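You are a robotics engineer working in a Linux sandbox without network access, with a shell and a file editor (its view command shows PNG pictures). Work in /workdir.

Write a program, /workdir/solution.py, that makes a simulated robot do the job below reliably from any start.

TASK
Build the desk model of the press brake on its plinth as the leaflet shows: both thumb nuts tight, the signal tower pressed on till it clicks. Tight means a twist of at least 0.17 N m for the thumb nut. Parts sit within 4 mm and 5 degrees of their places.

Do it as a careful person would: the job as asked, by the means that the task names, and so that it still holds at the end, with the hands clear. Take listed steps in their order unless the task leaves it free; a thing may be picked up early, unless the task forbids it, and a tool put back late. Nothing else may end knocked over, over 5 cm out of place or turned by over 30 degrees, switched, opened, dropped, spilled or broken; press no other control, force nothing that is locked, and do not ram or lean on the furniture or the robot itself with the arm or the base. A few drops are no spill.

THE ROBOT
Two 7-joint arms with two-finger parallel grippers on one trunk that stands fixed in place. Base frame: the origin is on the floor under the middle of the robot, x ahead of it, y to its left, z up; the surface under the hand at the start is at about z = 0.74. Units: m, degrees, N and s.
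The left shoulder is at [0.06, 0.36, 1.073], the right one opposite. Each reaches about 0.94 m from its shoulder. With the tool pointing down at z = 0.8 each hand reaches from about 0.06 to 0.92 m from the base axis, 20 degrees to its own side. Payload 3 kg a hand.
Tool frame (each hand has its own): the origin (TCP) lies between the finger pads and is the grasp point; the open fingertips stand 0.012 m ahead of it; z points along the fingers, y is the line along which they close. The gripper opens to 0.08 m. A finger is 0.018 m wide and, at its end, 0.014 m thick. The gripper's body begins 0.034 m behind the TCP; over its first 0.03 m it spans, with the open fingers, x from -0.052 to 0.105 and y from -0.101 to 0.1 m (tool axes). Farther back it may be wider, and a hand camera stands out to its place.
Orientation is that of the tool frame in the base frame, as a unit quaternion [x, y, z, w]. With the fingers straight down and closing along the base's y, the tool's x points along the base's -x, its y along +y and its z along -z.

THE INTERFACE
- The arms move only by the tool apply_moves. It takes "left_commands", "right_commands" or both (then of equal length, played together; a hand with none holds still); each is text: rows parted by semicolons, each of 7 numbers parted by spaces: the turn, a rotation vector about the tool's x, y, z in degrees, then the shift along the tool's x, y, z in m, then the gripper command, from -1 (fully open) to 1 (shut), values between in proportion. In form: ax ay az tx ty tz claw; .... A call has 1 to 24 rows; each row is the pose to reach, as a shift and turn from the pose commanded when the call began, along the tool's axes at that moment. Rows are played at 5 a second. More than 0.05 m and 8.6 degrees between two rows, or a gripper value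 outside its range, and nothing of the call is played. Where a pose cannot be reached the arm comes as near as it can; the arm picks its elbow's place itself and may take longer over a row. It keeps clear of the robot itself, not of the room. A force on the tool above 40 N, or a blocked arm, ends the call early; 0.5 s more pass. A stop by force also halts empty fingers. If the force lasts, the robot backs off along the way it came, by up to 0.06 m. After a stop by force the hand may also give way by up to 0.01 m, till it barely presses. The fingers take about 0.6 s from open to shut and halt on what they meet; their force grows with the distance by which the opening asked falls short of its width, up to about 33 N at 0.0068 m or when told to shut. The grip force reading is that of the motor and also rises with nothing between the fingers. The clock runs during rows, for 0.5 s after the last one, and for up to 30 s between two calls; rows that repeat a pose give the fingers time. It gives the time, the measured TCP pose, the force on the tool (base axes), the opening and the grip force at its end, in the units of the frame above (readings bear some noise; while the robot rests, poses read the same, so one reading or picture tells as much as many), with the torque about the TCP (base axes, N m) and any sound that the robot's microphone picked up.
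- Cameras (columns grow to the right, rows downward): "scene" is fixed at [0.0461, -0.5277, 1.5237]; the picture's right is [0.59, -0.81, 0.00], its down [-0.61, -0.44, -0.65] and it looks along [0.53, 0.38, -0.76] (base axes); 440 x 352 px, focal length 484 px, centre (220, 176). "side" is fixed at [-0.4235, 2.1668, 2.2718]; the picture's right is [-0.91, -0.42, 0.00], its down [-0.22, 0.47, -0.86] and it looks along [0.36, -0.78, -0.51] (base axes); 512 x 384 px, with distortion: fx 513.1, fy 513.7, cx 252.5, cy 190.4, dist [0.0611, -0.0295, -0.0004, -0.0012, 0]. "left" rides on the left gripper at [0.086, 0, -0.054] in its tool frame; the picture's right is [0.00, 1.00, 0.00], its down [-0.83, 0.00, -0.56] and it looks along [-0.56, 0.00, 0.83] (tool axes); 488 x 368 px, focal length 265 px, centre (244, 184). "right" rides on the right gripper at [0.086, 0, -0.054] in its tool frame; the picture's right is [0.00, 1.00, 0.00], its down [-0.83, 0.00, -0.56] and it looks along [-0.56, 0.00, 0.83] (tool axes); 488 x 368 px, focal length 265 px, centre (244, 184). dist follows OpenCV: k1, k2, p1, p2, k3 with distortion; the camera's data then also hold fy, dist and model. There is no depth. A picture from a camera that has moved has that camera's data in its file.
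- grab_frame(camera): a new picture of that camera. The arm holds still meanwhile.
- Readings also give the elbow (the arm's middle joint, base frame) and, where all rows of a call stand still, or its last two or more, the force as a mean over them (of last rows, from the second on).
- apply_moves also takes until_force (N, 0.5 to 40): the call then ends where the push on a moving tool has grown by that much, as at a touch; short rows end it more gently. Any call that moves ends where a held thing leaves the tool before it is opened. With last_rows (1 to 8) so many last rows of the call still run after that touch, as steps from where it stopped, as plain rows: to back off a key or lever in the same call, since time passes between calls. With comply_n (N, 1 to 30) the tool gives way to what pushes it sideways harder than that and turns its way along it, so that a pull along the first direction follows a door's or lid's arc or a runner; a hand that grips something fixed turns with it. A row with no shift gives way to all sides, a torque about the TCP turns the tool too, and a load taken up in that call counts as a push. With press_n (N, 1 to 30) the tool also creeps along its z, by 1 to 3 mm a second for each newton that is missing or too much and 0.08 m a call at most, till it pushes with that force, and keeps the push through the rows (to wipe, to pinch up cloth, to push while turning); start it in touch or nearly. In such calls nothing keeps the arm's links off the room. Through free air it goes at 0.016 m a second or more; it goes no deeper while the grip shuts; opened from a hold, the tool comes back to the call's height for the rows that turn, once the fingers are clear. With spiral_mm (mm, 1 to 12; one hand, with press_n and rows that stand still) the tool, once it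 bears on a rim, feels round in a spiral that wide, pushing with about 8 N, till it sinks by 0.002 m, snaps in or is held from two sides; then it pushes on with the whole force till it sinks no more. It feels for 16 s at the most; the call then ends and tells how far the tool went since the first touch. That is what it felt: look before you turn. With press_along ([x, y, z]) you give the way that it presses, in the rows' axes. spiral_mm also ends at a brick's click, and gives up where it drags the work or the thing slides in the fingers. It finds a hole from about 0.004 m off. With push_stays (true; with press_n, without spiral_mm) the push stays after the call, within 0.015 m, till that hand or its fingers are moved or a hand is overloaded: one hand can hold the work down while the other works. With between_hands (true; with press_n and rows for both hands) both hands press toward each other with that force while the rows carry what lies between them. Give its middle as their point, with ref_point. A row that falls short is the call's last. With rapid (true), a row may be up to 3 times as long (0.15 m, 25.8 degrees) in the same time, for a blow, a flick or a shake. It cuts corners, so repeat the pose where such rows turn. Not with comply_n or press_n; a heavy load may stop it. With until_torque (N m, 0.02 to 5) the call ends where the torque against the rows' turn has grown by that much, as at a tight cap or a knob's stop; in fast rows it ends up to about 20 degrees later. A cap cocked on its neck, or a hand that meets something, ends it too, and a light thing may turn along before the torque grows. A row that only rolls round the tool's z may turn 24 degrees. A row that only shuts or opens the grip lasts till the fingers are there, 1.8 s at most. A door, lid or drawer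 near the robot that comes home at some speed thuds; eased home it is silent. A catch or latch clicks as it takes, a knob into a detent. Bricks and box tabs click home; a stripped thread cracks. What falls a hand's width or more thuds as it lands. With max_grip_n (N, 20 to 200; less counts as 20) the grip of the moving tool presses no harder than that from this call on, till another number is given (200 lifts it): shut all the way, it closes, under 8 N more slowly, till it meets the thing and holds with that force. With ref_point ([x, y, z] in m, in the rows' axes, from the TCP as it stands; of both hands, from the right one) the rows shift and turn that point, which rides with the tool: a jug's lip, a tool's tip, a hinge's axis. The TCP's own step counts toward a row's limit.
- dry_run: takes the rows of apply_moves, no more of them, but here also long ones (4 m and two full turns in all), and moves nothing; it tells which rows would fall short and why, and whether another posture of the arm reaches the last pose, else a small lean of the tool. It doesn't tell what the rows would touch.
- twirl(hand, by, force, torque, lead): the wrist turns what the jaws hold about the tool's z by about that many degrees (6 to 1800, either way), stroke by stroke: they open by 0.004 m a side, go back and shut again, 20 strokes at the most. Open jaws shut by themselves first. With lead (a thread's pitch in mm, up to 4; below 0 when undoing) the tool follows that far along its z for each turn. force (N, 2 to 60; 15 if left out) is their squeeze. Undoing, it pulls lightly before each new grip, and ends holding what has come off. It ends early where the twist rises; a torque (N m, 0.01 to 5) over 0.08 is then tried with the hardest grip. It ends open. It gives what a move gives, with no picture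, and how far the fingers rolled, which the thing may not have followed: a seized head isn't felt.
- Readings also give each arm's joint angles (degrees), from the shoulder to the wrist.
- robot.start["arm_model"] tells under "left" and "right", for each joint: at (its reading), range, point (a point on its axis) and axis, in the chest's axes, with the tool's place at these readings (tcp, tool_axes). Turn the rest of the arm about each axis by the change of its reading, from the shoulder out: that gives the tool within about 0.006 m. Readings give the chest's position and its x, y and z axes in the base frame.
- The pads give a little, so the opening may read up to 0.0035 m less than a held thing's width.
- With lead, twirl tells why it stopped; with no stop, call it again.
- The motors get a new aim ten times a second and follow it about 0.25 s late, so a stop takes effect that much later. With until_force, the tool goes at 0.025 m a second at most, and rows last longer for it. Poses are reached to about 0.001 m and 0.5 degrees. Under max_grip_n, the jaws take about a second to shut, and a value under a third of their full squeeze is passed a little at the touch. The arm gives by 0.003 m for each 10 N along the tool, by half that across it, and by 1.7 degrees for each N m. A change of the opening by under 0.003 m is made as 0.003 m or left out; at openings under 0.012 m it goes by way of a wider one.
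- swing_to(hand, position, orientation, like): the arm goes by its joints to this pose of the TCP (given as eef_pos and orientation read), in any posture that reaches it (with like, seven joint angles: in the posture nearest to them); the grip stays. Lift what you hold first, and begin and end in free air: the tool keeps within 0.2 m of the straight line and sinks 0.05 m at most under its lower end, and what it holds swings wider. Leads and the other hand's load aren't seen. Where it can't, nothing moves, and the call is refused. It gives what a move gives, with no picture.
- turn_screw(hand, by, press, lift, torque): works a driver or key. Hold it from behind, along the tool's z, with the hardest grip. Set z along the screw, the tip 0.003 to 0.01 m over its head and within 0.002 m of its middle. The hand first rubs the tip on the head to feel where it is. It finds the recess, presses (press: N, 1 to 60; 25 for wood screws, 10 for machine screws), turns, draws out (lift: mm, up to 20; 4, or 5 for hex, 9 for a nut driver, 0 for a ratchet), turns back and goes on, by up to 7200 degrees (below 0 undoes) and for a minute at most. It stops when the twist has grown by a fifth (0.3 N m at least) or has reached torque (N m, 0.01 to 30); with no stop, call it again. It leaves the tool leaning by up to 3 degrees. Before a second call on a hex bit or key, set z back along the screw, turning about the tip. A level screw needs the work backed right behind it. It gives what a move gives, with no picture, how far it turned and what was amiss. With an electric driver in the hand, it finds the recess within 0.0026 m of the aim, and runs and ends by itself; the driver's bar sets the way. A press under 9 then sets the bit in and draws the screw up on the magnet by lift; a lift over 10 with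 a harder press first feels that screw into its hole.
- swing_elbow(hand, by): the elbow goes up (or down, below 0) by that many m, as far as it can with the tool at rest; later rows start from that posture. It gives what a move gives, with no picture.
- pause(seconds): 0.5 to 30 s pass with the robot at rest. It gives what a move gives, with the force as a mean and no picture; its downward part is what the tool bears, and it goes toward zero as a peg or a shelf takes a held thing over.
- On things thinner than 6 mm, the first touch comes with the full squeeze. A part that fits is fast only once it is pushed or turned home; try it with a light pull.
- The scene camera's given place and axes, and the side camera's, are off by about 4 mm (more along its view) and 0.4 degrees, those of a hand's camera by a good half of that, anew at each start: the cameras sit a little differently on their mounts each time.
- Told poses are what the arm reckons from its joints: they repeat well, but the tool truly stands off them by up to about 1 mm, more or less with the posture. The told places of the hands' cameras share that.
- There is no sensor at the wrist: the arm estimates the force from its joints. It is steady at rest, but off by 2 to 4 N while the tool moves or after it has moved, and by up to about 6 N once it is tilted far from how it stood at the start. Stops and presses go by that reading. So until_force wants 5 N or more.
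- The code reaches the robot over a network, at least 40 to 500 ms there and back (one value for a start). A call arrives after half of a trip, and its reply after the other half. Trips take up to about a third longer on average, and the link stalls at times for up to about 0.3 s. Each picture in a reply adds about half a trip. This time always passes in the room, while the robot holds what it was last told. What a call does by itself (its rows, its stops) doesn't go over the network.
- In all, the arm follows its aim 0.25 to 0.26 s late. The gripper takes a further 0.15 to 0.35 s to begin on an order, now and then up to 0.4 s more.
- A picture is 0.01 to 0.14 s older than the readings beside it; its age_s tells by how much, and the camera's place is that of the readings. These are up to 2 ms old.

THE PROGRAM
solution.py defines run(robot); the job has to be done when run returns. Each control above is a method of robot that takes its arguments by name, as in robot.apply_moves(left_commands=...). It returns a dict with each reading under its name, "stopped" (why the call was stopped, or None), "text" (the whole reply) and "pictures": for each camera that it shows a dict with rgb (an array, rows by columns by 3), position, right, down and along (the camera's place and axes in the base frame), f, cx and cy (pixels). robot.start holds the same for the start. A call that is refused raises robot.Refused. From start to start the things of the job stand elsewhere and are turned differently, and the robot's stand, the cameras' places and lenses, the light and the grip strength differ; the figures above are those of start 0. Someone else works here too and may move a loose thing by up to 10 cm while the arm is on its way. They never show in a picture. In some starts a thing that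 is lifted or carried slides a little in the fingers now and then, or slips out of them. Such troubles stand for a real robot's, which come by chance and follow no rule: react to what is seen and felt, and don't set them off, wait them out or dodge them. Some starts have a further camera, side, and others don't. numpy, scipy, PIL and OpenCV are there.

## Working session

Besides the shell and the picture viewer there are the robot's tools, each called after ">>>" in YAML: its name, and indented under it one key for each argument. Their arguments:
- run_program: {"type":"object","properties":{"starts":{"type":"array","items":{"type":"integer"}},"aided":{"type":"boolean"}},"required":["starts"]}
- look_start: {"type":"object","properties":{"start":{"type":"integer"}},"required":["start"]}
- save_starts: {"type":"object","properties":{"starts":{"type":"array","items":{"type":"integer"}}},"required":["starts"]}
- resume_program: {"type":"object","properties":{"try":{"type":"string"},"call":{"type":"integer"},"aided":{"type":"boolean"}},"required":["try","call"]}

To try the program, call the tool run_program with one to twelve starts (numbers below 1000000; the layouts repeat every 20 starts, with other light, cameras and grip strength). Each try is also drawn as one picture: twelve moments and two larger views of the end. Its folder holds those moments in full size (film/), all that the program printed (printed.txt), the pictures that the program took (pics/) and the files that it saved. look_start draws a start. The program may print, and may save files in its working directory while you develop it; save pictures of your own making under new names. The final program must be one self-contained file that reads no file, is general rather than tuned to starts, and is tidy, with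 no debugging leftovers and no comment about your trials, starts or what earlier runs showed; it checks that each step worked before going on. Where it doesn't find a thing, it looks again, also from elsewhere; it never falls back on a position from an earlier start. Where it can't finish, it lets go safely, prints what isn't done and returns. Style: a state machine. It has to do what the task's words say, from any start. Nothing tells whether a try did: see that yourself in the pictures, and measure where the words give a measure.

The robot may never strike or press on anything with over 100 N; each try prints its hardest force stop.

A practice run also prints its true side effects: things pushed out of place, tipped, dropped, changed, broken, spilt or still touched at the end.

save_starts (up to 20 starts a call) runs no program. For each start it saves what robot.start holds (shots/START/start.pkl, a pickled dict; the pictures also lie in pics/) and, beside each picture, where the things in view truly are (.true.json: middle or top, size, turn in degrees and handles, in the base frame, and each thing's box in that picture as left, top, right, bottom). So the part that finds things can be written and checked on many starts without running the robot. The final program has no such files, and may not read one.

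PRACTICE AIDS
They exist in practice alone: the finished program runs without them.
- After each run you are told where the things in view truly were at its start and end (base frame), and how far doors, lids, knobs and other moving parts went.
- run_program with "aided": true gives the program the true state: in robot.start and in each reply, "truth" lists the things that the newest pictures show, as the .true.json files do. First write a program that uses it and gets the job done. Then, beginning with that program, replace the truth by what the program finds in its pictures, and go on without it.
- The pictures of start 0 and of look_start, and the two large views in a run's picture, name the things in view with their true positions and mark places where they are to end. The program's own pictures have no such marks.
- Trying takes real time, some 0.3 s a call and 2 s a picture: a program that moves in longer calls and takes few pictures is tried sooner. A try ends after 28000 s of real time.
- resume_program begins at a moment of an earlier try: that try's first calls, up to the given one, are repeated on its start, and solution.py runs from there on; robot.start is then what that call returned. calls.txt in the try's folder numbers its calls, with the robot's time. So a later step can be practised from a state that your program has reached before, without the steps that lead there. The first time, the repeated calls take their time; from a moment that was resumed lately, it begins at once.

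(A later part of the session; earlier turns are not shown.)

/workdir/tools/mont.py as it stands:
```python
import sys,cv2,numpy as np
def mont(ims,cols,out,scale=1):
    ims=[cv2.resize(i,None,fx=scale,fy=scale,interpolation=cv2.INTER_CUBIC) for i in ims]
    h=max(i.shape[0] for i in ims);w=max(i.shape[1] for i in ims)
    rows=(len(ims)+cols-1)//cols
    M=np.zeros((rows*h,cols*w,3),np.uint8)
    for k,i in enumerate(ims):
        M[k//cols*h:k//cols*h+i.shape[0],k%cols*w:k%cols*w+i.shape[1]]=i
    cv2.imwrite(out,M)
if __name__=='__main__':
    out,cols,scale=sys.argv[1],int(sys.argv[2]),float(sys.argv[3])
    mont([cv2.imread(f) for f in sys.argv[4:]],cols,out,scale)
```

```bash
cd /workdir && cat src/f_plan.py
```

```text
# ---------------------------------------------------------------- planning

HAND = [(-21, 21, -102, 102, -70, -35), (-32, 32, -104, 104, -125, -70), (-54, -20, -25, 25, -90, -35),
        (66, 106, -22, 22, -80, -34), (20, 80, -8, 8, -95, -55), (-62, 62, -62, 62, -260, -105)]
PITCHES = (0, 12, -12, 25, -25, 40, -40)
FINGER_ROOM = 16 * MM
RELEASE_ROOM = 6 * MM
HOVER = 45 * MM


class Purpose(Enum):
    FIT = auto()
    SET_ASIDE = auto()
    TOW = auto()


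@dataclass
class Plan:
    """One arm takes a part, at start, by the grip (the tool's pose in the part's frame) and brings it to goal."""
    cost: float
    purpose: Purpose
    part: Thing
    arm: Arm
    grip: np.ndarray
    width: float
    start: np.ndarray
    goal: np.ndarray


def raised(frame, height):
    return shift(z=height) @ frame


def cheapest(plans):
    return min((plan for plan in plans if plan), key=lambda plan: plan.cost, default=None)


class Planner:
    """Chooses arms, grips and ways that are in reach and clear of everything on the bench."""

    def __init__(self, bench, arms):
        self.bench, self.arms = bench, arms

    def clearance(self, arm, target, opening, points, load=None):
        """The room, up to 3 cm, round the hand, its wrist and its load (corners in the tool's frame)."""
        half = opening / 2 / MM
        boxes = HAND + [(-10, 10, side * (half + inner), side * (half + outer), back, front) for side in (1, -1)
                        for inner, outer, back, front in ((0, 14, -6, 12), (9, 20, -16, -6), (10, 25.5, -37, -16))]
        ends = np.reshape(boxes, (-1, 3, 2)) * MM
        if load is not None:
            ends = np.vstack([ends, [np.c_[load.min(0), load.max(0)]]])
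        wrist, outward = arm.wrist(target)
        joints = apply(inverse(target), wrist + np.outer([-0.06, 0.06], np.cross(target[:3, 2], outward)))
        middles = np.vstack([joints, ends.mean(2)])
        halves = np.vstack([np.full((2, 3), 0.05), np.ptp(ends, axis=2) / 2])
        lowest = (apply(target, middles) - halves @ np.abs(target[:3, :3]).T)[:2 + len(HAND)].min(0)
        room = min(0.03, lowest[2] - TABLE_Z, lowest[1] - self.bench.table[0][1] - 0.01)
        local = apply(inverse(target), points)
        for middle, half_size in zip(middles, halves):
            near = local[np.abs(local[:, 2] - middle[2]) < half_size[2] + room]
            room = np.linalg.norm(np.maximum(np.abs(near - middle) - half_size, 0), axis=1).min(initial=room)
        return room

    def route(self, arm, goal, load=None):
        """Up, across and down to the goal, as low as is safe."""
        points = self.bench.obstacles(load)
        corners = None if load is None else apply(inverse(arm.pose) @ load.pose, load.kind.corners)
        opening, best, way = max(arm.read("opening"), arm.asked_opening), -np.inf, None
        lowest = max(arm.aim[2, 3], goal[2, 3])
        for inward, height in itertools.product((0, 0.07), np.arange(lowest, max(lowest + 0.01, 1.13), 0.025)):
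            tops = [raised(end, height - end[2, 3]) for end in (arm.aim, goal)]
            if inward:
                tops[1:1] = [shift(*inward * unit((0.4, 0.2 * arm.sign) - top[:2, 3])) @ top for top in tops]
            poses = [step for a, b in zip(tops, tops[1:]) for step in arm.path(a, b, 0.03, 15)]
            score = min(self.clearance(arm, step, opening, points, corners) for step in poses + tops[:1])
            score -= 0.5 * max(0, max(map(arm.strain, poses + tops[:1])) - 1.02)
            if score > best:
                best, way = score, tops + [goal]
            if best > 0.02:
                break
        return way

    def vantage(self, arm, point, yaw, distance=0.17, pitch=0):
        """A pose from which the arm's camera sees the point, as near to the one asked for as can be."""
        points = self.bench.obstacles()
        changes = itertools.product((1, 1.2, 1.45, 1.75, 2.1), range(-180, 180, 15), (0, 12, -12, 25, -25, 45))
        for farther, turned, tipped in sorted(changes, key=lambda c: 3 * c[0] + abs(c[1]) / 30 + abs(c[2]) / 20):
            target = looking(point, distance * farther, yaw + turned, pitch + tipped)
            if (max(arm.strain(target), arm.strain(raised(target, 0.08))) < 0.95
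                    and self.clearance(arm, target, FULL_OPENING, points) > 0.02):
                return target
        return arm.rest

    def effort(self, arm, target, opening, rise, points):
        """The cost of working at a pose and of coming straight down to it; infinite where that can't be done."""
        strain = max(arm.strain(target), arm.strain(raised(target, rise)))
        if strain > 1 or target[1, 3] * arm.sign < -0.2 or target[2, 2] > -0.45 or abs(target[2, 1]) > 0.3:
            return np.inf
        room = min(self.clearance(arm, raised(target, height), opening, points) for height in (0, 0.025))
        if room < 1.5 * MM:
            return np.inf
        return 3 * max(0, strain - 0.7) + (max(0, 0.01 - room) / 0.004) ** 2 + abs(arm.twist(target)) / 360

    def grips(self, part, pitches):
        """The cost, the tool's pose in the part's frame and the width of each way to hold the part."""
        for (rank, (x, z, width)), pitch, yaw in itertools.product(
                enumerate(part.kind.grips), pitches, (0, 180) if part.kind.symmetry == 360 else (0,)):
            grip = tool((x, 0, z + min(abs(pitch) / 8, 3) * MM), yaw, pitch)
            if apply(inverse(grip), part.kind.corners)[:, 2].min() > -0.03:
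                yield 0.4 * rank + abs(pitch) / 15, grip, width

    def carry(self, purpose, part, start, goal, pitches=PITCHES):
        """The best plan to bring a part from start to goal in one go, or None."""
        points, kind, best = self.bench.obstacles(part), part.kind, None
        at_start, at_goal = (points[np.linalg.norm(points[:, :2] - end[:2, 3], axis=1) < 0.25] for end in (start, goal))
        starts, goals = ([end] if purpose is Purpose.TOW else kind.alike(end) for end in (start, goal))
        for (cost, grip, width), arm in itertools.product(sorted(self.grips(part, pitches), key=lambda g: g[0]), self.arms):
            if best and cost >= best.cost:
                break
            taking = [self.effort(arm, end @ grip, width + FINGER_ROOM, 0.1, at_start) for end in starts]
            if min(taking) < np.inf:
                leaving = [self.effort(arm, end @ grip, width + RELEASE_ROOM, 0.1, at_goal) for end in goals]
                cost += min(taking) + min(leaving)
                if cost < (best.cost if best else np.inf):
                    best = Plan(cost, purpose, part, arm, grip, width, starts[np.argmin(taking)], goals[np.argmin(leaving)])
        return best

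    def fit(self, part, start, seat):
        straight = part.kind in (NUT, TOWER)
        return self.carry(Purpose.FIT, part, start, self.bench.plinth.pose @ seat, (0,) if straight else PITCHES)

    def set_aside(self, part, keep_free=np.zeros((0, 3))):
        """A plan to stand a loose part on a free spot that is easy to reach for the hands."""
        tree = cKDTree(np.vstack([self.bench.obstacles(part), keep_free])[:, :2])
        spots = np.array(list(itertools.product(np.arange(self.bench.table[0][0] + 0.02 + part.kind.size / 2, 0.76, 0.02),
                                                np.arange(-0.3, 0.31, 0.02))))
        room = tree.query(spots)[0] - part.kind.size / 2
        strains = np.array([max(arm.strain(tool((*spot, TABLE_Z))) for arm in self.arms) for spot in spots])
        merits = np.minimum(room, 0.07) - 0.05 * np.abs(spots[:, 1]) - 0.1 * ((strains > 0.95) | (np.abs(spots[:, 1]) > 0.19))
        for spot in spots[room > 0.02][np.argsort(-merits[room > 0.02])][:12]:
            yaws = range(0, part.kind.symmetry or 1, 90)
            goals = [part.kind.on_table(shift(*spot) @ turn("z", heading(self.bench.plinth.pose) + yaw)) for yaw in yaws]
            for goal in goals:
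                plan = self.carry(Purpose.SET_ASIDE, part, part.pose, goal)
                if plan:
                    return plan
        return None

    def overreach(self, plinth_pose):
        """The greatest strain that a part still to be fitted would ask of its arm with the plinth there."""
        strains = [0]
        for part in self.bench.parts:
            if not part.fitted:
                arms = [arm for arm, rack in zip(self.arms, self.bench.racks) if part.rack in (rack, None)]
                x, z, _ = part.kind.grips[0]
                strains.append(min(arm.strain(tool(apply(plinth_pose @ part.seat, (x, 0, z)))) for arm in arms))
        return max(strains)

    def tow(self):
        """A plan to slide the plinth into reach by a plate that stands in it, or first to clear its way."""
        bench, plinth = self.bench, self.bench.plinth
        others = [thing for thing in bench.things if thing.pose is not None and thing not in bench.model]
        options = []
        for way in itertools.product(np.arange(-0.2, 0.001, 0.01), np.arange(-0.1, 0.101, 0.01), [0]):
            if self.overreach(pose(way) @ plinth.pose) < 0.92 and (plinth.cloud[:, 0] + way[0]).min() > bench.table[0][0]:
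                stages = [inverse(pose(np.multiply(way, part)) @ plinth.pose) for part in (0.33, 0.67, 1)]
                hit = [thing for thing in others if any(
                    (np.abs(apply(stage, thing.cloud)[:, :2]) < PLINTH.corners.max(0)[:2] + 0.012).all(1).any()
                    for stage in stages)]
                if all(thing in bench.parts and not thing.rack for thing in hit):
                    options.append((np.linalg.norm(way) + 0.06 * len(hit), way, hit))
        if not options:
            return None
        _, way, hit = min(options, key=lambda option: option[0])
        if hit:
            return self.set_aside(hit[0], np.vstack([plinth.cloud + np.multiply(way, part) for part in (0.5, 1)]))
        return next(filter(None, (self.carry(Purpose.TOW, part, part.pose, pose(way) @ part.pose)
                                  for part in bench.model[1:3])), None)

    def next_plan(self, parts):
        """What to do next toward fitting the given parts, which belong to one step."""
        if 1 < len(self.bench.model) < 4 and self.overreach(self.bench.plinth.pose) > 0.99:
            plan = self.tow()
            if plan:
                return plan
        for part in parts:
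            twins = [twin for twin in parts if twin.kind is part.kind]
            plan = cheapest(self.fit(twin, twin.pose, part.seat) for twin in twins)
            if plan:
                part.seat = plan.part.seat
                plan.part.seat = inverse(self.bench.plinth.pose) @ plan.goal
                return plan
        return cheapest(self.set_aside(part) for part in parts if part.berth is None)
```

```bash
cd /workdir && cat src/g_job.py dev/hooks.py build.py
```

```text
# ---------------------------------------------------------------- the job

SURVEY_SPOTS = [(0.52, 0.33, -25), (0.76, 0.33, -12), (0.76, 0.11, 0), (0.52, 0.08, -25)]
ORBIT = [(65, 0), (-20, 20), (-20, -25), (-100, 0), (-165, -15)]
SIDE_STEPS = [(0, 0), (0, 0), (1.2, 0), (-1.2, 0), (0, 1), (0, -1), (2.5, 0), (-2.5, 0)]
TRIES_PER_PART = 7


class State(Enum):
    SURVEY = auto()
    CHOOSE = auto()
    SEARCH = auto()
    APPROACH = auto()
    GRASP = auto()
    TOW = auto()
    CARRY = auto()
    SET_DOWN = auto()
    INSERT = auto()
    TIGHTEN = auto()
    PRESS = auto()
    INSPECT = auto()
    FINISH = auto()
    DONE = auto()


class Job:
    """The state machine. Each state is the method of its name, which returns the next state."""

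    def __init__(self, robot):
        self.robot = robot
        self.arms = [Arm(robot, "left"), Arm(robot, "right")]
        self.bench = Bench()
        self.planner = Planner(self.bench, self.arms)
        self.plan = None
        self.sought = None
        self.in_hand = None
        self.tries = Counter()

    def run(self, state=State.SURVEY):
        while state is not State.DONE:
            state = getattr(self, state.name.lower())()

    # ------------------------------------------------------------ moves that several states share

    def travel(self, arm, goal, load=None):
        for other in self.arms:
            if other is not arm and gap(other.aim, other.rest)[0] > 0.02:
                other.go(*self.planner.route(other, other.rest))
        return arm.go(*self.planner.route(arm, goal, load), step=0.04 if load is None else 0.03, hold=3)

    def look_at(self, arm, point, yaw, **wishes):
        arm.asked_opening = FULL_OPENING
        self.travel(arm, self.planner.vantage(arm, point, yaw, **wishes))
        return arm.look()

    def overview(self, yaw=0):
        """Pictures of the whole table, from high above everything on it."""
        views = []
        for arm in self.arms:
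            arm.asked_opening = FULL_OPENING
            arm.go(raised(arm.aim, max(0, 1.05 - arm.aim[2, 3])))
            arm.go(arm.rest)
        for arm in self.arms:
            for x, y, pitch in SURVEY_SPOTS:
                arm.go(looking((x, y * arm.sign, TABLE_Z), 0.39, yaw * arm.sign, pitch), hold=3)
                views.append(arm.look())
            arm.go(arm.rest)
        return views

    def follow_hand(self):
        self.plan.part.pose = self.plan.arm.pose @ self.in_hand

    def let_go(self):
        arm = self.plan.arm
        arm.set_opening(max(arm.read("opening"), self.plan.width) + RELEASE_ROOM)
        arm.go(raised(arm.aim, HOVER), step=0.01)

    def lost(self):
        self.let_go()
        self.sought = self.plan.part
        return State.SEARCH

    # ------------------------------------------------------------ the states

    def survey(self):
        """Finds everything on the table and calibrates the cameras on the plinth."""
        bench = self.bench
        views = self.overview()
        bench.table = Chart(views, []).table()
        large = [bench.plinth, *bench.racks, bench.leaflet]
        if not all([bench.search(thing, views) for thing in large]):
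            return State.FINISH
        close = [self.look_at(arm, bench.plinth.middle, yaw * arm.sign, distance=0.23, pitch=pitch)
                 for arm in self.arms for yaw, pitch in ORBIT]
        if not calibrate(self.arms, bench.plinth, views + close, bench.things):
            return State.FINISH
        for rack in bench.racks:
            align(bench.group(rack), views, bench.things, slack(6, 6, yaw=2))
        for part in bench.parts:
            if part.pose is None:
                bench.search(part, views)
        return State.CHOOSE

    def choose(self):
        """Plans the next move of the leaflet's first unfinished step."""
        step = next((step for step in self.bench.steps if not all(part.fitted for part in step)), [])
        parts = [part for part in step if not part.fitted]
        if not parts:
            return State.FINISH
        self.sought = next((part for part in parts if part.pose is None), None)
        if self.sought:
            return State.SEARCH
        self.plan = self.planner.next_plan(parts)
        if not self.plan:
            return State.FINISH
        self.tries[self.plan.part] += 1
        return State.APPROACH if self.tries[self.plan.part] <= TRIES_PER_PART else State.FINISH

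    def search(self):
        """Looks for a thing round the spot where it was last seen, then all over the table."""
        thing, bench = self.sought, self.bench
        if thing.pose is not None:
            arm = min(self.arms, key=lambda arm: arm.strain(tool(thing.middle)) - arm.sign * thing.middle[1])
            views = [self.look_at(arm, thing.middle, yaw * arm.sign, distance=0.24) for yaw in (30, -60)]
            if bench.recognise(thing, views) or bench.search(thing, views):
                return State.CHOOSE
        for yaw in (0, -35):
            if bench.search(thing, self.overview(yaw)):
                return State.CHOOSE
        return State.FINISH

    def approach(self):
        """Goes over the part and makes sure that it is still there."""
        plan, bench = self.plan, self.bench
        arm, part = plan.arm, plan.part
        part.pose = plan.start
        arm.asked_opening = plan.width + FINGER_ROOM
        if not self.travel(arm, raised(plan.start @ plan.grip, HOVER)):
            return State.CHOOSE
        views = [arm.look()]
        self.sought = bench.plinth if part.fitted else part.rack or part
        align(bench.group(self.sought), views, bench.things, slack(6, 6, 0.6, yaw=6 * bool(self.sought.kind.symmetry)))
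        if self.sought is not part:
            align([part], views, bench.things, slack(0.6, 0.6, roll=1.5, pitch=1 * (part.kind is POST)))
        if bench.match([part], views) < LEAST_MATCH:
            return State.SEARCH
        return State.GRASP

    def grasp(self):
        """Takes the part and, unless it serves as a handle, lifts it clear."""
        plan = self.plan
        arm, part = plan.arm, plan.part
        if not arm.go(part.pose @ plan.grip, step=0.005, until_force=10):
            return self.lost()
        arm.set_opening(0)
        if not arm.holds(plan.width):
            return self.lost()
        missed = (inverse(arm.pose) @ part.pose @ plan.grip)[:3, 3]
        self.in_hand = pose(missed * (1, 0, 1)) @ inverse(plan.grip)
        if plan.purpose is Purpose.TOW:
            return State.TOW
        part.rack = None
        arm.go(raised(arm.aim, HOVER), step=0.006)
        return State.CARRY if arm.holds(plan.width) else self.lost()

    def tow(self):
        """Slides the plinth by the plate in the fingers."""
        plan, bench = self.plan, self.bench
        before = plan.arm.pose
        plan.arm.go(raised(plan.goal @ inverse(plan.start) @ plan.arm.aim, -0.5 * MM), step=0.004, hold=2)
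        bench.put(bench.plinth, shift(*(plan.arm.pose - before)[:2, 3]) @ bench.plinth.pose)
        self.let_go()
        self.sought = bench.plinth
        return State.SEARCH

    def carry(self):
        """Brings the part over its goal."""
        plan = self.plan
        self.follow_hand()
        over = raised(plan.goal @ pose(plan.part.kind.bypass), 0.016)
        self.travel(plan.arm, over @ inverse(self.in_hand), plan.part)
        self.follow_hand()
        if not plan.arm.holds(plan.width):
            return self.lost()
        return State.INSERT if plan.purpose is Purpose.FIT else State.SET_DOWN

    def set_down(self):
        """Stands the part on the table."""
        plan = self.plan
        goal = plan.goal @ inverse(self.in_hand)
        plan.arm.go(raised(goal, 0.014), step=0.01)
        plan.arm.go(raised(goal, -1 * MM), step=0.0015, until_force=6)
        plan.part.pose = plan.goal
        self.let_go()
        return State.CHOOSE

    def take_aim(self):
        """Sees the model and the held part in one picture. Returns the part's place, or None if the model has gone."""
        plan, bench = self.plan, self.bench
        views = [plan.arm.look()]
        self.follow_hand()
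        align(bench.model, views, bench.things, slack(3, 3, 0.8, yaw=1.5))
        if bench.match(bench.model, views) < LEAST_MATCH:
            return None
        bearers = plan.part.bearers
        places = []
        for bearer in bearers:
            if bearer is not bench.plinth:
                align([bearer], views, bench.things, slack(0.6, 0.6, roll=0.6, pitch=0.6 * (bearer.kind is POST)))
            places.append(offset(inverse(bench.plinth.pose @ plan.part.seat) @ bearer.pose @ inverse(bearer.seat) @ plan.part.seat))
        bench.check_hold(plan.part, views)
        self.in_hand = inverse(plan.arm.pose) @ plan.part.pose
        return bench.plinth.pose @ plan.part.seat @ nudge(np.mean(places, 0) * (1, 1, 0, 0, 0, 1))

    def insert(self):
        """Lowers the part into its place, and tries again a little to one side when it lands on an edge."""
        plan = self.plan
        arm, kind = plan.arm, plan.part.kind
        for aside in SIDE_STEPS:
            seat = self.take_aim()
            if seat is None:
                return State.FINISH
            goal = seat @ inverse(self.in_hand)
            goal = shift(*apply(turn("z", arm.twist(goal)), (*aside, 0)) * MM) @ goal
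            arm.go(raised(pose(seat[:3, :2] @ kind.bypass[:2]) @ goal, kind.travel + 0.008), step=0.006)
            arm.go(raised(goal, kind.travel + 0.004), step=0.002, hold=1)
            arm.go(raised(goal, -1.5 * MM), step=0.0015, until_force=7)
            if not arm.holds(plan.width):
                return self.lost()
            left = arm.pose[2, 3] - goal[2, 3]
            if kind is NUT:
                return State.TIGHTEN
            if kind is TOWER:
                return State.PRESS
            if left < 3 * MM:
                break
            arm.go(raised(goal, kind.travel + 0.014), step=0.005, hold=2)
        self.follow_hand()
        self.let_go()
        return State.INSPECT

    def tighten(self):
        arm = self.plan.arm
        arm.go(hold=4, press_n=6, spiral_mm=3)
        for _ in range(4):
            arm.twirl(by=900, force=15, torque=0.25, lead=1.0)
            if "twist" in arm.reply["text"]:
                break
        self.follow_hand()
        self.let_go()
        return State.INSPECT

    def press(self):
        arm = self.plan.arm
        arm.go(hold=4, press_n=26, spiral_mm=3)
        self.follow_hand()
        self.let_go()
        return State.INSPECT

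    def inspect(self):
        """Checks from another side that the part sits in its place."""
        arm, part, bench = self.plan.arm, self.plan.part, self.bench
        part.pose = bench.plinth.pose @ part.seat
        yaw = arm.twist(arm.aim)
        views = [self.look_at(arm, part.middle, yaw - 55 * np.sign(yaw + 45 * arm.sign))]
        align(bench.model, views, bench.things, slack(3, 3, 1, yaw=1.5))
        part.pose = bench.plinth.pose @ part.seat
        part.fitted = bench.seated(part, views)
        self.sought = part
        return State.CHOOSE if part.fitted else State.SEARCH

    def finish(self):
        """Takes the hands clear and tells what is left undone."""
        for arm in self.arms:
            self.travel(arm, arm.rest)
        undone = [part.kind.name for part in self.bench.parts if not part.fitted]
        print("Not done: " + ", ".join(undone) if undone else "The model is built.")
        return State.DONE


def run(robot):
    Job(robot).run()


# ================================================================ development hooks
import pickle as _pk, time as _time, sys as _sys, types as _types, copy as _copy, io as _io, base64 as _b64, zlib as _zl
cv2.setNumThreads(1)
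np.set_printoptions(precision=2, suppress=True, linewidth=200)
_LOG = open('log.txt', 'w'); _D = _types.SimpleNamespace(n=0, job=None, views=0, truth=None, clock=0, depth=0, state=None)
_K = np.array([1e3, 1e3, 1e3, 57.3, 57.3, 57.3])
def _log(*a): print(*a, file=_LOG, flush=True)
class _P(_pk.Pickler):
    def persistent_id(s, o):
        if isinstance(o, _Spy): return ('robot', '')
        if isinstance(o, Kind): return ('g', [k for k, v in _G.items() if v is o][0])
        if isinstance(o, Enum): return (type(o).__name__, o.name)
        if isinstance(o, type) and _G.get(o.__name__) is o: return ('g', o.__name__)
class _U(_pk.Unpickler):
    def persistent_load(s, p): return _D.robot if p[0] == 'robot' else _G[p[1]] if p[0] == 'g' else _G[p[0]][p[1]]
_G = globals()
def _dumps(o):
    b = _io.BytesIO(); _P(b).dump(o); return b.getvalue()
class _Spy:
    def __init__(s, r): s.r = r; s.start = r.start; s.Refused = r.Refused
    def __getattr__(s, name):
        def call(**k):
            _D.n += 1
            try: r = getattr(s.r, name)(**k)
            except s.Refused as e: _log('   REFUSED', name, e); raise
            _D.truth = r.pop('truth', None) or _D.truth
            if name == 'grab_frame':
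                _D.views += 1
                with open('views.pkl', 'ab') as f: _pk.dump(dict(pic=r['pictures'][k['camera']], side=k['camera'], job=_dumps(_D.job), truth=_D.truth, state=_D.state, n=_D.views), f)
                _log('   #%d view %d %s' % (_D.n, _D.views, k['camera'])); return r
            side = k.get('hand') or ('left' if 'left_commands' in k else 'right'); _D.clock = r.get('clock', _D.clock)
            ex = [l[:260] for l in r['text'].split('\n') if not l.startswith(('left_', 'right_', 'left joints', 'right joints', 'chest', 'clock', 'stops so'))]
            if name == 'dry_run': _log('   dry', ex); return r
            _log('   #%d %.0fs %s' % (_D.n, _D.clock, side[0]), {a: b for a, b in k.items() if 'commands' not in a and a != 'hand'} or '', np.array(r[side + '_eef_pos']) * 1e3, 'F', np.array(r[side + '_force']), 'Mz', r[side + '_moment'][2], 'o %.1f' % (r[side + '_opening'] * 1e3), *ex)
            return r
        return call
def _truth_err(t):
    if not _D.truth or t.pose is None: return ''
    c = [u for u in _D.truth if u['name'].endswith(t.kind.name)]
    if not c: return ''
    u = min(c, key=lambda u: np.linalg.norm(u['centre'] - t.middle))
    return 'truth-est %s yaw %.0f tilt %s' % (t.pose[:3, :3].T @ (u['centre'] - t.middle) * 1e3, wrap(u['yaw'] + 90 * (t.kind in (FRAME, PANEL)) - heading(t.pose), t.kind.symmetry or .01), u['tilt'])
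_align = align
def align(things, views, world, bounds, *a, **k):
    p = things[0].pose; r = _align(things, views, world, bounds, *a, **k)
    if not _D.depth: _log('     align', things[0].kind.name, len(things), offset(inverse(p) @ things[0].pose) * _K, 'e %.2f c %.2f' % (edge_match(things, views, world), colour_match(things, views, world)), _truth_err(things[0]))
    return r
def _quiet(f, say):
    def g(*a, **k):
        _D.depth += 1; t = _time.process_time(); r = f(*a, **k); _D.depth -= 1; _log('    ', say(r, *a), '%.1fs' % (_time.process_time() - t)); return r
    return g
Bench.search = _quiet(Bench.search, lambda r, b, t, v, *a: 'search %s %s' % (t.kind.name, (t.middle, round(heading(t.pose)), round(lean(t.pose)), round(b.match(b.group(t), v), 2), _truth_err(t)) if r else None))
calibrate = _quiet(calibrate, lambda r, arms, *a: 'calibrate %s %s' % (r, [str(np.r_[offset(x.mount) * _K, x.bias * 1e3]) for x in arms]))
_play = Arm.play
def _play2(s, poses, **k):
    r = _play(s, poses, **k); _log('        err', (s.pose - poses[-1])[:3, 3] * 1e3, '' if r else 'NOT ARRIVED q%s' % s.read('joint angles')); return r
Arm.play = _play2
def _wrap(name):
    f = getattr(Job, name)
    def g(s):
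        _D.job = s; _D.state = name; p = s.plan
        if name == 'choose' and _STOP(s): name2 = 'finish'; _log('STOP'); open('ck_%d.pkl' % _D.n, 'wb').write(_dumps(s)); return State.FINISH
        if name in ('choose', 'insert', 'finish'): open('ck_%d.pkl' % _D.n, 'wb').write(_dumps(s))
        d = ''
        if name == 'approach': d = '%s %s %s cost %.1f pitch %.0f grip %s' % (p.purpose.name, p.part.kind.name, p.arm.side, p.cost, lean(p.grip @ DOWN), p.grip[:3, 3] * 1e3)
        elif name == 'search': d = s.sought.kind.name
        elif p and name != 'choose': d = p.part.kind.name
        _log(name.upper(), d, '@%d t=%.0f cpu=%.0f' % (_D.n, _D.clock, _time.process_time()))
        return f(s)
    setattr(Job, name, g)
for _s in State:
    if _s.name != 'DONE': _wrap(_s.name.lower())
_STOP = lambda job: False
_CK = None
def run(robot):
    _D.robot = r = _Spy(robot)
    if _CK:
        _D.n = _CK[0]; job = _U(_io.BytesIO(_zl.decompress(_b64.b64decode(_CK[1])))).load(); state = State[_CK[2]]
        for k, v in vars(Job(r)).items(): vars(job).setdefault(k, v)
    else: job, state = Job(r), State.SURVEY
    job.run(state)
"""build.py [final] | [dev] [extra.py ...] [ck=runs/X/ck_N.pkl:STATE]"""
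import sys,glob,base64,zlib,re
src='\n\n'.join(open(f).read() for f in sorted(glob.glob('/workdir/src/*.py')))
if 'final' not in sys.argv:
    src+=open('/workdir/dev/hooks.py').read()
    for a in sys.argv[1:]:
        if a.startswith('ck='):
            f,st=a[3:].split(':');src+='_CK = (%s, %r, %r)\n'%(re.search(r'ck_(\d+)',f)[1],base64.b64encode(zlib.compress(open(f,'rb').read())),st)
        elif a.endswith('.py'): src+=open(a).read()
        else: src+=a+'\n'
open('/workdir/solution.py','w').write(src);compile(src,'solution.py','exec');print(len(src.split('\n')),'lines')
```

```bash
cd /workdir && ls runs/010_start36 runs/010_start36/film; cut -c1-220 runs/010_start36/log.txt | grep -v "^        err" | head -150
```

```text
runs/010_start36:
calls.txt
ck_123.pkl
ck_44.pkl
ck_53.pkl
ck_61.pkl
ck_67.pkl
film
film.png
log.txt
pics
printed.txt
solution.py
views.pkl

runs/010_start36/film:
00_0s.png
01_20s.png
02_32s.png
03_57s.png
04_82s.png
05_120s.png
06_135s.png
07_161s.png
08_194s.png
09_227s.png
10_253s.png
11_284s.png
SURVEY  @0 t=0 cpu=0
   #1 1s l  [ 539.7  237.5 1050. ] F [-1.  -0.1 -2.1] Mz -0.21 o 80.0
   #2 3s l  [ 340.1  349.7 1079.8] F [-0.1 -1.9 -0.3] Mz -0.02 o 80.0
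   #3 5s r  [ 636.4 -197.2 1057.3] F [ 1.   0.5 -1. ] Mz 0.02 o 80.0
   #4 8s r  [ 340.3 -349.7 1080.8] F [ 1.2  0.2 -1.7] Mz 0.01 o 80.0
   #5 11s l  [ 558.9  329.5 1046.7] F [-0.8 -1.8  0.1] Mz -0.17 o 80.0
   #6 view 1 left
   #7 14s l  [ 729.1  329.8 1047.9] F [-0.9 -1.9 -0.9] Mz -0.15 o 80.0
   #8 view 2 left
   #9 17s l  [ 665.2  109.3 1034.5] F [ 0.8 -0.3 -1.5] Mz -0.06 o 80.0
   #10 view 3 left
   #11 20s l  [ 559.1   80.4 1046.9] F [ 0.7 -1.   1. ] Mz -0.07 o 80.0
   #12 view 4 left
   #13 23s l  [ 340.1  350.2 1079.4] F [ 0.7 -1.2  0.4] Mz -0.16 o 80.0
   #14 26s r  [ 558.5 -330.3 1046.9] F [ 3.2  2.5 -1.9] Mz 0.24 o 80.0
   #15 view 5 right
   #16 29s r  [ 728.6 -330.4 1048.5] F [ 0.7  0.5 -0.6] Mz -0.14 o 80.0
   #17 view 6 right
   #18 32s r  [ 666.  -110.3 1034.8] F [ 2.1  0.6 -0.5] Mz -0.06 o 80.0
   #19 view 7 right
   #20 35s r  [ 559.2  -80.4 1048. ] F [ 1.8  1.  -0.4] Mz -0.03 o 80.0
   #21 view 8 right
   #22 39s r  [ 339.8 -349.1 1079.9] F [1.1 0.1 0.2] Mz 0.14 o 80.0
     search plinth (array([ 0.68, -0.03,  0.75]), 141, 0, np.float64(0.66), 'truth-est [-1.23 -0.95  0.  ] yaw -0 tilt 0') 1.6s
     search rack of plates (array([0.56, 0.21, 0.75]), -96, 0, np.float64(0.49), '') 1.8s
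     search rack of frames (array([ 0.69, -0.29,  0.75]), -91, 0, np.float64(0.57), '') 3.2s
     search leaflet (array([0.94, 0.02, 0.87]), -94, 0, np.float64(0.61), '') 0.8s
   #23 52s l  [674.2 -46.7 900.2] F [ 0.8 -3.3 -0.3] Mz 0.05 o 80.0
   #24 view 9 left
   #25 57s l  [615.3  -4.2 883.8] F [-0.8 -1.8  0.2] Mz 0.13 o 80.0
   #26 view 10 left
   #27 60s l  [663.3 -22.1 900.6] F [-1.1 -1.2  0.8] Mz 0.01 o 80.0
   #28 view 11 left
   #29 64s l  [686.3  -8.7 900.3] F [-0.1 -3.8  0.2] Mz -0.14 o 80.0
   #30 view 12 left
   #31 68s l  [663.3 -33.8 901. ] F [-0.1 -2.2  0.7] Mz -0.08 o 80.0
   #32 view 13 left
   #33 74s l  [ 396.1  283.7 1080.3] F [ 0.6 -3.5  0. ] Mz -0.03 o 80.0
   #34 76s l  [ 340.4  350.2 1080.2] F [ 0.6 -2.2 -1.3] Mz -0.02 o 80.0
   #35 82s r  [674.5 -10.3 900.7] F [ 1.6  1.2 -1.4] Mz 0.01 o 80.0
   #36 view 14 right
   #37 87s r  [615.8 -53.7 884.1] F [ 1.2 -1.1 -1. ] Mz 0.19 o 80.0
   #38 view 15 right
   #39 90s r  [696.1 -24.7 901.2] F [ 1.8 -1.  -0.7] Mz 0.02 o 80.0
   #40 view 16 right
   #41 95s r  [686.1 -49.  900.6] F [ 0.2  1.2 -1.2] Mz 0.12 o 80.0
   #42 view 17 right
   #43 99s r  [664.  -24.3 901.2] F [ 0.7 -0.4 -2.4] Mz -0.03 o 80.0
   #44 view 18 right
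     calibrate True ['[-0.55  1.77 -2.33 -0.06  0.28  0.33  0.09  0.27 -0.99]', '[-1.13 -0.06 -0.24  0.02  0.05  0.35 -0.09 -0.28  0.06]'] 1.6s
     align rack of plates 5 [-2.2   0.98  0.    0.    0.   -0.3 ] e 0.66 c 0.83 
     align rack of frames 6 [ 1.22 -0.83 -0.    0.    0.   -0.77] e 0.78 c 0.83 
     search die (array([ 0.46, -0.11,  0.75]), 37, 0, np.float64(0.69), 'truth-est [ 0.26 -0.14 -0.  ] yaw -0 tilt 0') 0.6s
     search drive housing (array([0.52, 0.05, 0.76]), 27, 0, np.float64(0.57), 'truth-est [ 0.56 -0.2  -0.05] yaw -0 tilt 0') 4.2s
     search drive housing (array([0.44, 0.08, 0.76]), 117, 0, np.float64(0.52), 'truth-est [-0.63 -0.35 -0.05] yaw 2 tilt 0') 4.2s
     search top cover (array([ 0.52, -0.26,  0.75]), 61, 0, np.float64(0.72), 'truth-est [ 0.17  0.08 -0.5 ] yaw -0 tilt 0') 0.9s
     search thumb nut (array([ 0.44, -0.03,  0.75]), -1, 0, np.float64(0.79), 'truth-est [ 0.07 -0.05  0.25] yaw 0 tilt 0') 0.6s
     search thumb nut (array([0.45, 0.03, 0.75]), 0, 0, np.float64(0.75), 'truth-est [0.78 0.35 0.25] yaw 0 tilt 0') 0.4s
     search signal tower (array([ 0.54, -0.12,  0.76]), -1, 0, np.float64(0.57), '') 0.9s
CHOOSE  @44 t=99 cpu=23
APPROACH FIT back gauge left cost 0.7 pitch 0 grip [ 0.  0. 36.] @44 t=99 cpu=23
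   #45 120s r  [ 396.3 -293.9 1079. ] F [-0.5  0.3 -2.6] Mz 0.01 o 80.0
   #46 122s r  [ 340.4 -349.5 1079.9] F [ 2.1  0.8 -0.3] Mz -0.13 o 80.0
   #47 128s l  [491.4 221.5 840.3] F [-0.5 -2.8 -0.8] Mz 0.15 o 19.3
   #48 view 19 left
     align rack of plates 5 [3.59 0.03 0.79 0.   0.   0.18] e 0.58 c 0.78 
     align back gauge 1 [-0.43 -0.28 -0.   -0.18 -0.    0.  ] e 0.64 c 0.83 truth-est [-2.4   0.43 -1.31] yaw -0 tilt 1
GRASP back gauge @48 t=128 cpu=23
   #49 131s l {'until_force': 10} [490.9 218.2 795.6] F [ 0.8 -2.1 -0.4] Mz 0.07 o 19.3
   #50 133s l  [491.3 218.1 795.8] F [ 1.9 -1.8 -0.2] Mz 0.01 o 2.7
   #51 135s l  [490.9 218.1 840.4] F [ 0.2 -1.8 -0.3] Mz -0.14 o 2.7
CARRY back gauge @51 t=135 cpu=23
   #52 141s l  [666.2 -26.6 825.4] F [-0.2 -2.8  0. ] Mz 0.03 o 2.7
   #53 142s l  [666.2 -26.6 825.5] F [-0.2 -2.9  0. ] Mz 0.03 o 2.7
INSERT back gauge @53 t=142 cpu=23
   #54 view 20 left
     align plinth 1 [ 0.01  0.36 -0.04  0.    0.   -0.05] e 0.78 c 0.97 truth-est [-0.57 -0.11  0.04] yaw -0 tilt 0
     align back gauge 1 [-0.29  0.47  0.03 -0.13 -0.13  0.03] e 0.55 c 0.86 truth-est [-2.57 -0.26 -1.01] yaw -0 tilt 0
     align back gauge 1 [-2.23  0.47  4.35 -0.15  0.14  0.03] e 0.80 c 1.00 truth-est [-0.69 -0.25 -1.34] yaw -0 tilt 0
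   #55 144s l  [664.1 -24.9 817.1] F [-0.9 -2.7 -0.2] Mz 0.04 o 2.7
   #56 145s l  [664.3 -25.1 813.1] F [-0.4 -1.9 -0.6] Mz 0.01 o 2.7
   #57 149s l {'until_force': 7} [663.8 -25.3 795.9] F [-1.4 -0.1  3.9] Mz 0.07 o 2.7
   #58 151s l  [663.7 -25.3 795.9] F [-0.1 -1.3 -0.1] Mz 0.08 o 9.5
   #59 153s l  [663.3 -25.2 837.6] F [ 0.8 -0.8 -0.7] Mz -0.1 o 9.5
INSPECT back gauge @59 t=153 cpu=23
   #60 156s l  [668.3 -29.2 872.9] F [-0.5 -1.7 -1. ] Mz -0.02 o 80.0
   #61 view 21 left
     align plinth 1 [ 0.16 -0.67  0.41  0.    0.    0.02] e 0.86 c 0.98 truth-est [-0.73  0.56 -0.36] yaw -0 tilt 0
     align back gauge 1 [-0.45  0.44 -0.2   0.1   0.24  0.11] e 0.80 c 0.95 truth-est [-1.07 -0.05 -0.65] yaw -0 tilt 0
CHOOSE  @61 t=156 cpu=23
APPROACH FIT bed left cost 0.4 pitch 0 grip [ 0.  0. 27.] @61 t=156 cpu=23
   #62 161s l  [540.9 212.6 830.8] F [ 1.1 -2.3  1. ] Mz 0.01 o 19.1
   #63 view 22 left
     align rack of plates 4 [-3.17  0.12 -0.22  0.    0.   -0.2 ] e 0.58 c 0.83 
     align bed 1 [-0.02 -0.28  0.   -0.38  0.   -0.  ] e 0.86 c 0.94 truth-est [ 0.46  1.14 -0.93] yaw 0 tilt 0
GRASP bed @63 t=161 cpu=24
   #64 165s l {'until_force': 10} [541.7 215.  785.8] F [ 0.9 -3.5  0.8] Mz 0.08 o 19.1
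   #65 166s l  [541.3 215.4 786. ] F [ 1.6 -4.7  1. ] Mz 0.09 o 2.7
   #66 169s l  [541.3 215.8 830.6] F [-0.3 -1.3 -1.1] Mz -0.16 o 2.7
CARRY bed @66 t=169 cpu=24
   #67 173s l  [691.7   7.  816.4] F [ 1.2 -2.4 -0.2] Mz 0.14 o 2.7
INSERT bed @67 t=173 cpu=24
   #68 view 23 left
     align plinth 2 [-0.46  0.54 -0.33  0.    0.    0.08] e 0.69 c 0.97 truth-est [-0.27  0.02 -0.04] yaw -0 tilt 0
     align bed 1 [-0.14 -0.66 -0.19  0.15 -0.16  0.05] e 0.83 c 0.85 truth-est [ 0.39  0.63 -0.05] yaw -0 tilt 0
     align bed 1 [-0.05 -0.66  1.61  0.15  0.08  0.04] e 0.84 c 0.86 truth-est [0.24 0.64 2.15] yaw -0 tilt 0
   #69 175s l  [691.4   6.8 808.3] F [ 1.4 -1.5 -1.4] Mz 0.18 o 2.7
   #70 176s l  [692.1   5.9 805.1] F [ 0.9 -1.8 -1.4] Mz 0.16 o 2.7
   #71 180s l {'until_force': 7} [692.1   6.2 786. ] F [-0.8 -2.9  0.7] Mz 0.11 o 2.7 stopped in row 14 (left hand): the force on the tool changed by as much as was asked; the commanded pose now lies on the row's line, a
   #72 182s l  [692.1   6.2 785.9] F [-0.7 -2.9  0.6] Mz 0.12 o 9.5
   #73 184s l  [692.    6.4 830.5] F [ 1.8 -1.2 -0.7] Mz -0.1 o 9.5
INSPECT bed @73 t=184 cpu=24
   #74 188s l  [690.9  -0.9 871.8] F [-0.3 -1.8 -0.8] Mz 0.02 o 79.6
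   #75 view 24 left
     align plinth 2 [ 0.17 -0.47  0.27  0.    0.    0.07] e 0.80 c 0.97 truth-est [-0.44  0.49 -0.31] yaw -0 tilt 0
     align bed 1 [-0.38  0.   -0.24  0.19 -0.02 -0.12] e 0.17 c 0.99 truth-est [0.4  0.17 3.32] yaw -0 tilt 0
SEARCH bed @75 t=188 cpu=24
   #76 194s l  [669.9  -6.1 927.1] F [-1.2 -2.6  0.8] Mz 0.04 o 79.6
   #77 view 25 left
   #78 199s l  [678.6  28.5 927.2] F [-0.3 -2.7 -0.5] Mz 0.08 o 79.6
   #79 view 26 left
     align bed 1 [ 0.  0.  0. -0. -0.  0.] e 0.00 c 0.00 truth-est [0.08 0.04 1.73] yaw -0 tilt 0
     search bed None 0.4s
   #80 201s l  [ 678.6   28.6 1051.2] F [-1.8 -1.  -0.1] Mz -0.04 o 79.6
   #81 205s l  [ 340.4  349.8 1080.1] F [ 0.7 -2.9 -1.8] Mz -0.02 o 79.6
   #82 206s r  [ 340.1 -349.7 1079.8] F [ 0.3  1.5 -1.5] Mz 0.1 o 80.0
   #83 207s r  [ 340.1 -349.7 1079.8] F [ 0.4  1.3 -1.3] Mz 0.09 o 80.0
   #84 209s l  [ 559.1  330.1 1048.2] F [ 0.3 -2.4  0. ] Mz -0.09 o 79.6
   #85 view 27 left
   #86 212s l  [ 729.1  330.  1048.2] F [ 0.7 -2.6 -0.2] Mz -0.05 o 79.6
   #87 view 28 left
   #88 216s l  [ 665.7  109.9 1035.4] F [ 0.7 -0.9 -0.7] Mz -0.02 o 79.6
   #89 view 29 left
   #90 218s l  [ 558.9   80.  1048.4] F [ 1.6 -1.5 -1. ] Mz -0.23 o 79.6
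   #91 view 30 left
   #92 222s l  [ 340.9  350.  1079.8] F [-0.1 -3.4  0.8] Mz 0.02 o 79.6
   #93 224s r  [ 559.1 -329.2 1047. ] F [ 0.9  2.7 -0.9] Mz 0.06 o 80.0
   #94 view 31 right
   #95 227s r  [ 728.8 -329.5 1047.9] F [ 1.7  1.6 -2.2] Mz -0.07 o 80.0
   #96 view 32 right
   #97 230s r  [ 665.3 -109.3 1034.7] F [ 1.5  1.3 -2. ] Mz 0.05 o 80.0
   #98 view 33 right
   #99 233s r  [ 559.   -80.2 1047.3] F [ 1.3  2.3 -1.2] Mz 0.16 o 80.0
   #100 view 34 right
   #101 237s r  [ 412.7 -256.8 1069.2] F [ 0.7  0.6 -0.8] Mz -0.02 o 80.0 the right forearm leant on something, up to 65 N hardest press of base, trunk or arm so far: 34 N stopped in row 8 (right hand): the arm was block
     search bed None 0.7s
   #102 240s l  [ 341.   349.3 1081.2] F [-1.2 -2.6 -0.2] Mz -0.02 o 79.6 the right forearm leant on something, up to 30 N hardest press of base, trunk or arm so far: 34 N
   #103 241s l  [ 341.   349.3 1081.2] F [-1.2 -2.7 -0.2] Mz -0.02 o 79.6 hardest press of base, trunk or arm so far: 34 N
   #104 242s r  [ 412.7 -255.8 1068.9] F [ 0.9  1.  -0.2] Mz -0.01 o 80.0 hardest press of base, trunk or arm so far: 34 N
   #105 244s r  [ 400.2 -267.8 1069.2] F [1.3 1.5 0.5] Mz 0.0 o 80.0 the right forearm leant on something, up to 80 N hardest press of base, trunk or arm so far: 77 N stopped in row 2 (right hand): the arm was blocked (f
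```

```bash
cd /workdir && cat tools/data.py tools/plantest.py
```

```text
import sys,pickle,types,glob
sys.path[:0]=['/workdir/tools']
from mont import mont
_src=''.join(open(f).read()+'\n\n' for f in sorted(glob.glob('/workdir/src/*.py')))
open('/tmp/all_src.py','w').write(_src)
exec(compile(_src,'/tmp/all_src.py','exec'))
np.set_printoptions(precision=2,suppress=True,linewidth=170)
class FakeArm:
    def __init__(s,side): s.side=side;s.bias=np.zeros(3);s.mount=np.eye(4)
    def read(s,n): return s.opening
def views_of(f):
    arms={k:FakeArm(k) for k in('left','right')};V=[]
    for p in pickle.load(open(f,'rb')):
        a=arms[p['side']];a.told=p['tool'];a.opening=p['opening'];v=View(p,a);v.tag=p['tag'];v.truth=p['truth'];v.rgb=p['rgb'];V.append(v)
    return V,arms
NAMES={'model plinth':PLINTH,'model bed':BED,'model die':DIE,'model back gauge':GAUGE,'side frame':FRAME,'tie bar':TIE_BAR,'model ram':RAM,'drive housing':HOUSING,'top cover':COVER,'fence post':POST,'fence panel':PANEL,'thumb nut':NUT}
def true_things(T):
    out=[]
    for t in T:
        k=NAMES[t['name']];th=Thing(k);th.pose=pose(t['centre'])@turn('z',t['yaw']+90*(k in(FRAME,PANEL)))@pose(-k.middle);out.append(th)
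    return out
def draw(v,things,world=None,scale=3,crop=True,col=(0,255,0),pad=25):
    world=world or things
    im=(255*np.clip(v.rgb/np.percentile(v.rgb,99.5),0,1)**.7).astype(np.uint8)
    im=np.ascontiguousarray(cv2.resize(im,None,fx=scale,fy=scale,interpolation=cv2.INTER_CUBIC)[...,::-1]);U=[]
    for t in things:
        eye=apply(inverse(t.pose),v.camera[:3,3]);d=np.linalg.norm(eye-t.kind.middle)
        P=apply(t.pose,np.vstack([p.edges(eye,d/v.focal*2.5)[0] for p in t.kind.prisms]));P=P[v.shows(P,world)]
        uv=(v.project(P)+.5)*scale-.5;U.append(uv)
        for u,w in np.round(uv).astype(int): im[w,u]=col;im[w-1,u]=col
    U=np.vstack(U)
    if crop and len(U):
        a=np.maximum(U.min(0)-pad,0).astype(int);b=(U.max(0)+pad).astype(int);im=im[a[1]:b[1],a[0]:b[0]]
    return im
import sys,time;sys.path[:0]=['/workdir/tools']
from data import *
from geo import truth
def bench_of(s):
    B=Bench();T=true_things(truth(s));rng=np.random.default_rng(s)
    B.plinth.pose=PLINTH.on_table([t for t in T if t.kind is PLINTH][0].pose)
    B.table=(np.array([min(t.cloud[:,0].min() for t in T)-.03,-.59]),np.array([1.1,.6]))
    for r,ref,b in((B.racks[0],BED,place(0,0,0)),(B.racks[1],PANEL,place(0,0,-15,90))):
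        B.put(r,r.kind.on_table([t for t in T if t.kind is ref][0].pose@inverse(b)))
    B.leaflet.pose=shift(max(B.plinth.cloud[:,0].max()+.05,B.obstacles()[:,0].max()+.015,max(t.middle[0]+.035 for t in T if abs(t.middle[1])<.25)),-.03,.74)@turn('z',-90)
    for p in B.parts:
        c=[t for t in T if t.kind is p.kind]
        if not p.rack and c: p.pose=p.kind.on_table(c[0].pose);T.remove(c[0])
    for p in B.parts:
        while p.pose is None:
            xy=rng.uniform([B.table[0][0]+.03,-.4],[B.leaflet.pose[0,3]-.03,.35])
            if np.linalg.norm(B.obstacles()[:,:2]-xy,axis=1).min()>.02+p.kind.size/2:p.pose=p.kind.on_table(shift(*xy)@turn('z',rng.uniform(0,360)))
    return B
def sim(B,s,verbose=True):
    rob=types.SimpleNamespace(start=pickle.load(open(f'shots/{s%20}/start.pkl','rb')));arms=[Arm(rob,'left'),Arm(rob,'right')];P=Planner(B,arms);out=[];t0=time.time()
    for step in B.steps:
        for n in range(9):
            todo=[p for p in step if not p.fitted]
            if not todo:break
            pl=P.next_plan(todo)
            if not pl or n==8:
                out.append('FAIL '+todo[0].kind.name.upper());todo[0].fitted=True;todo[0].pose=B.plinth.pose@todo[0].seat;continue
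            pit=round(lean(pl.grip@DOWN));d=pl.part.kind.name.split()[-1][:5]+':'+pl.arm.side[0]+('/%d'%pit if pit else '')+('(%.0f)'%pl.cost if pl.cost>2.5 else '')
            if pl.purpose is Purpose.TOW:
                w=(pl.goal-pl.start)[:3,3];B.put(B.plinth,pose(w)@B.plinth.pose);d='TOW%s'%(w[:2]*100).round().astype(int)+d
            else:
                pl.part.pose=pl.goal;pl.part.fitted=pl.purpose is Purpose.FIT;d=d if pl.part.fitted else 'ASIDE-'+d
            out.append(d)
    print(s,' '.join(o for o in out if verbose or o[:3].isupper()),'%.0fs'%(time.time()-t0),flush=True)
if __name__=='__main__':
    for s in map(int,sys.argv[1:]): sim(bench_of(s),s)
```

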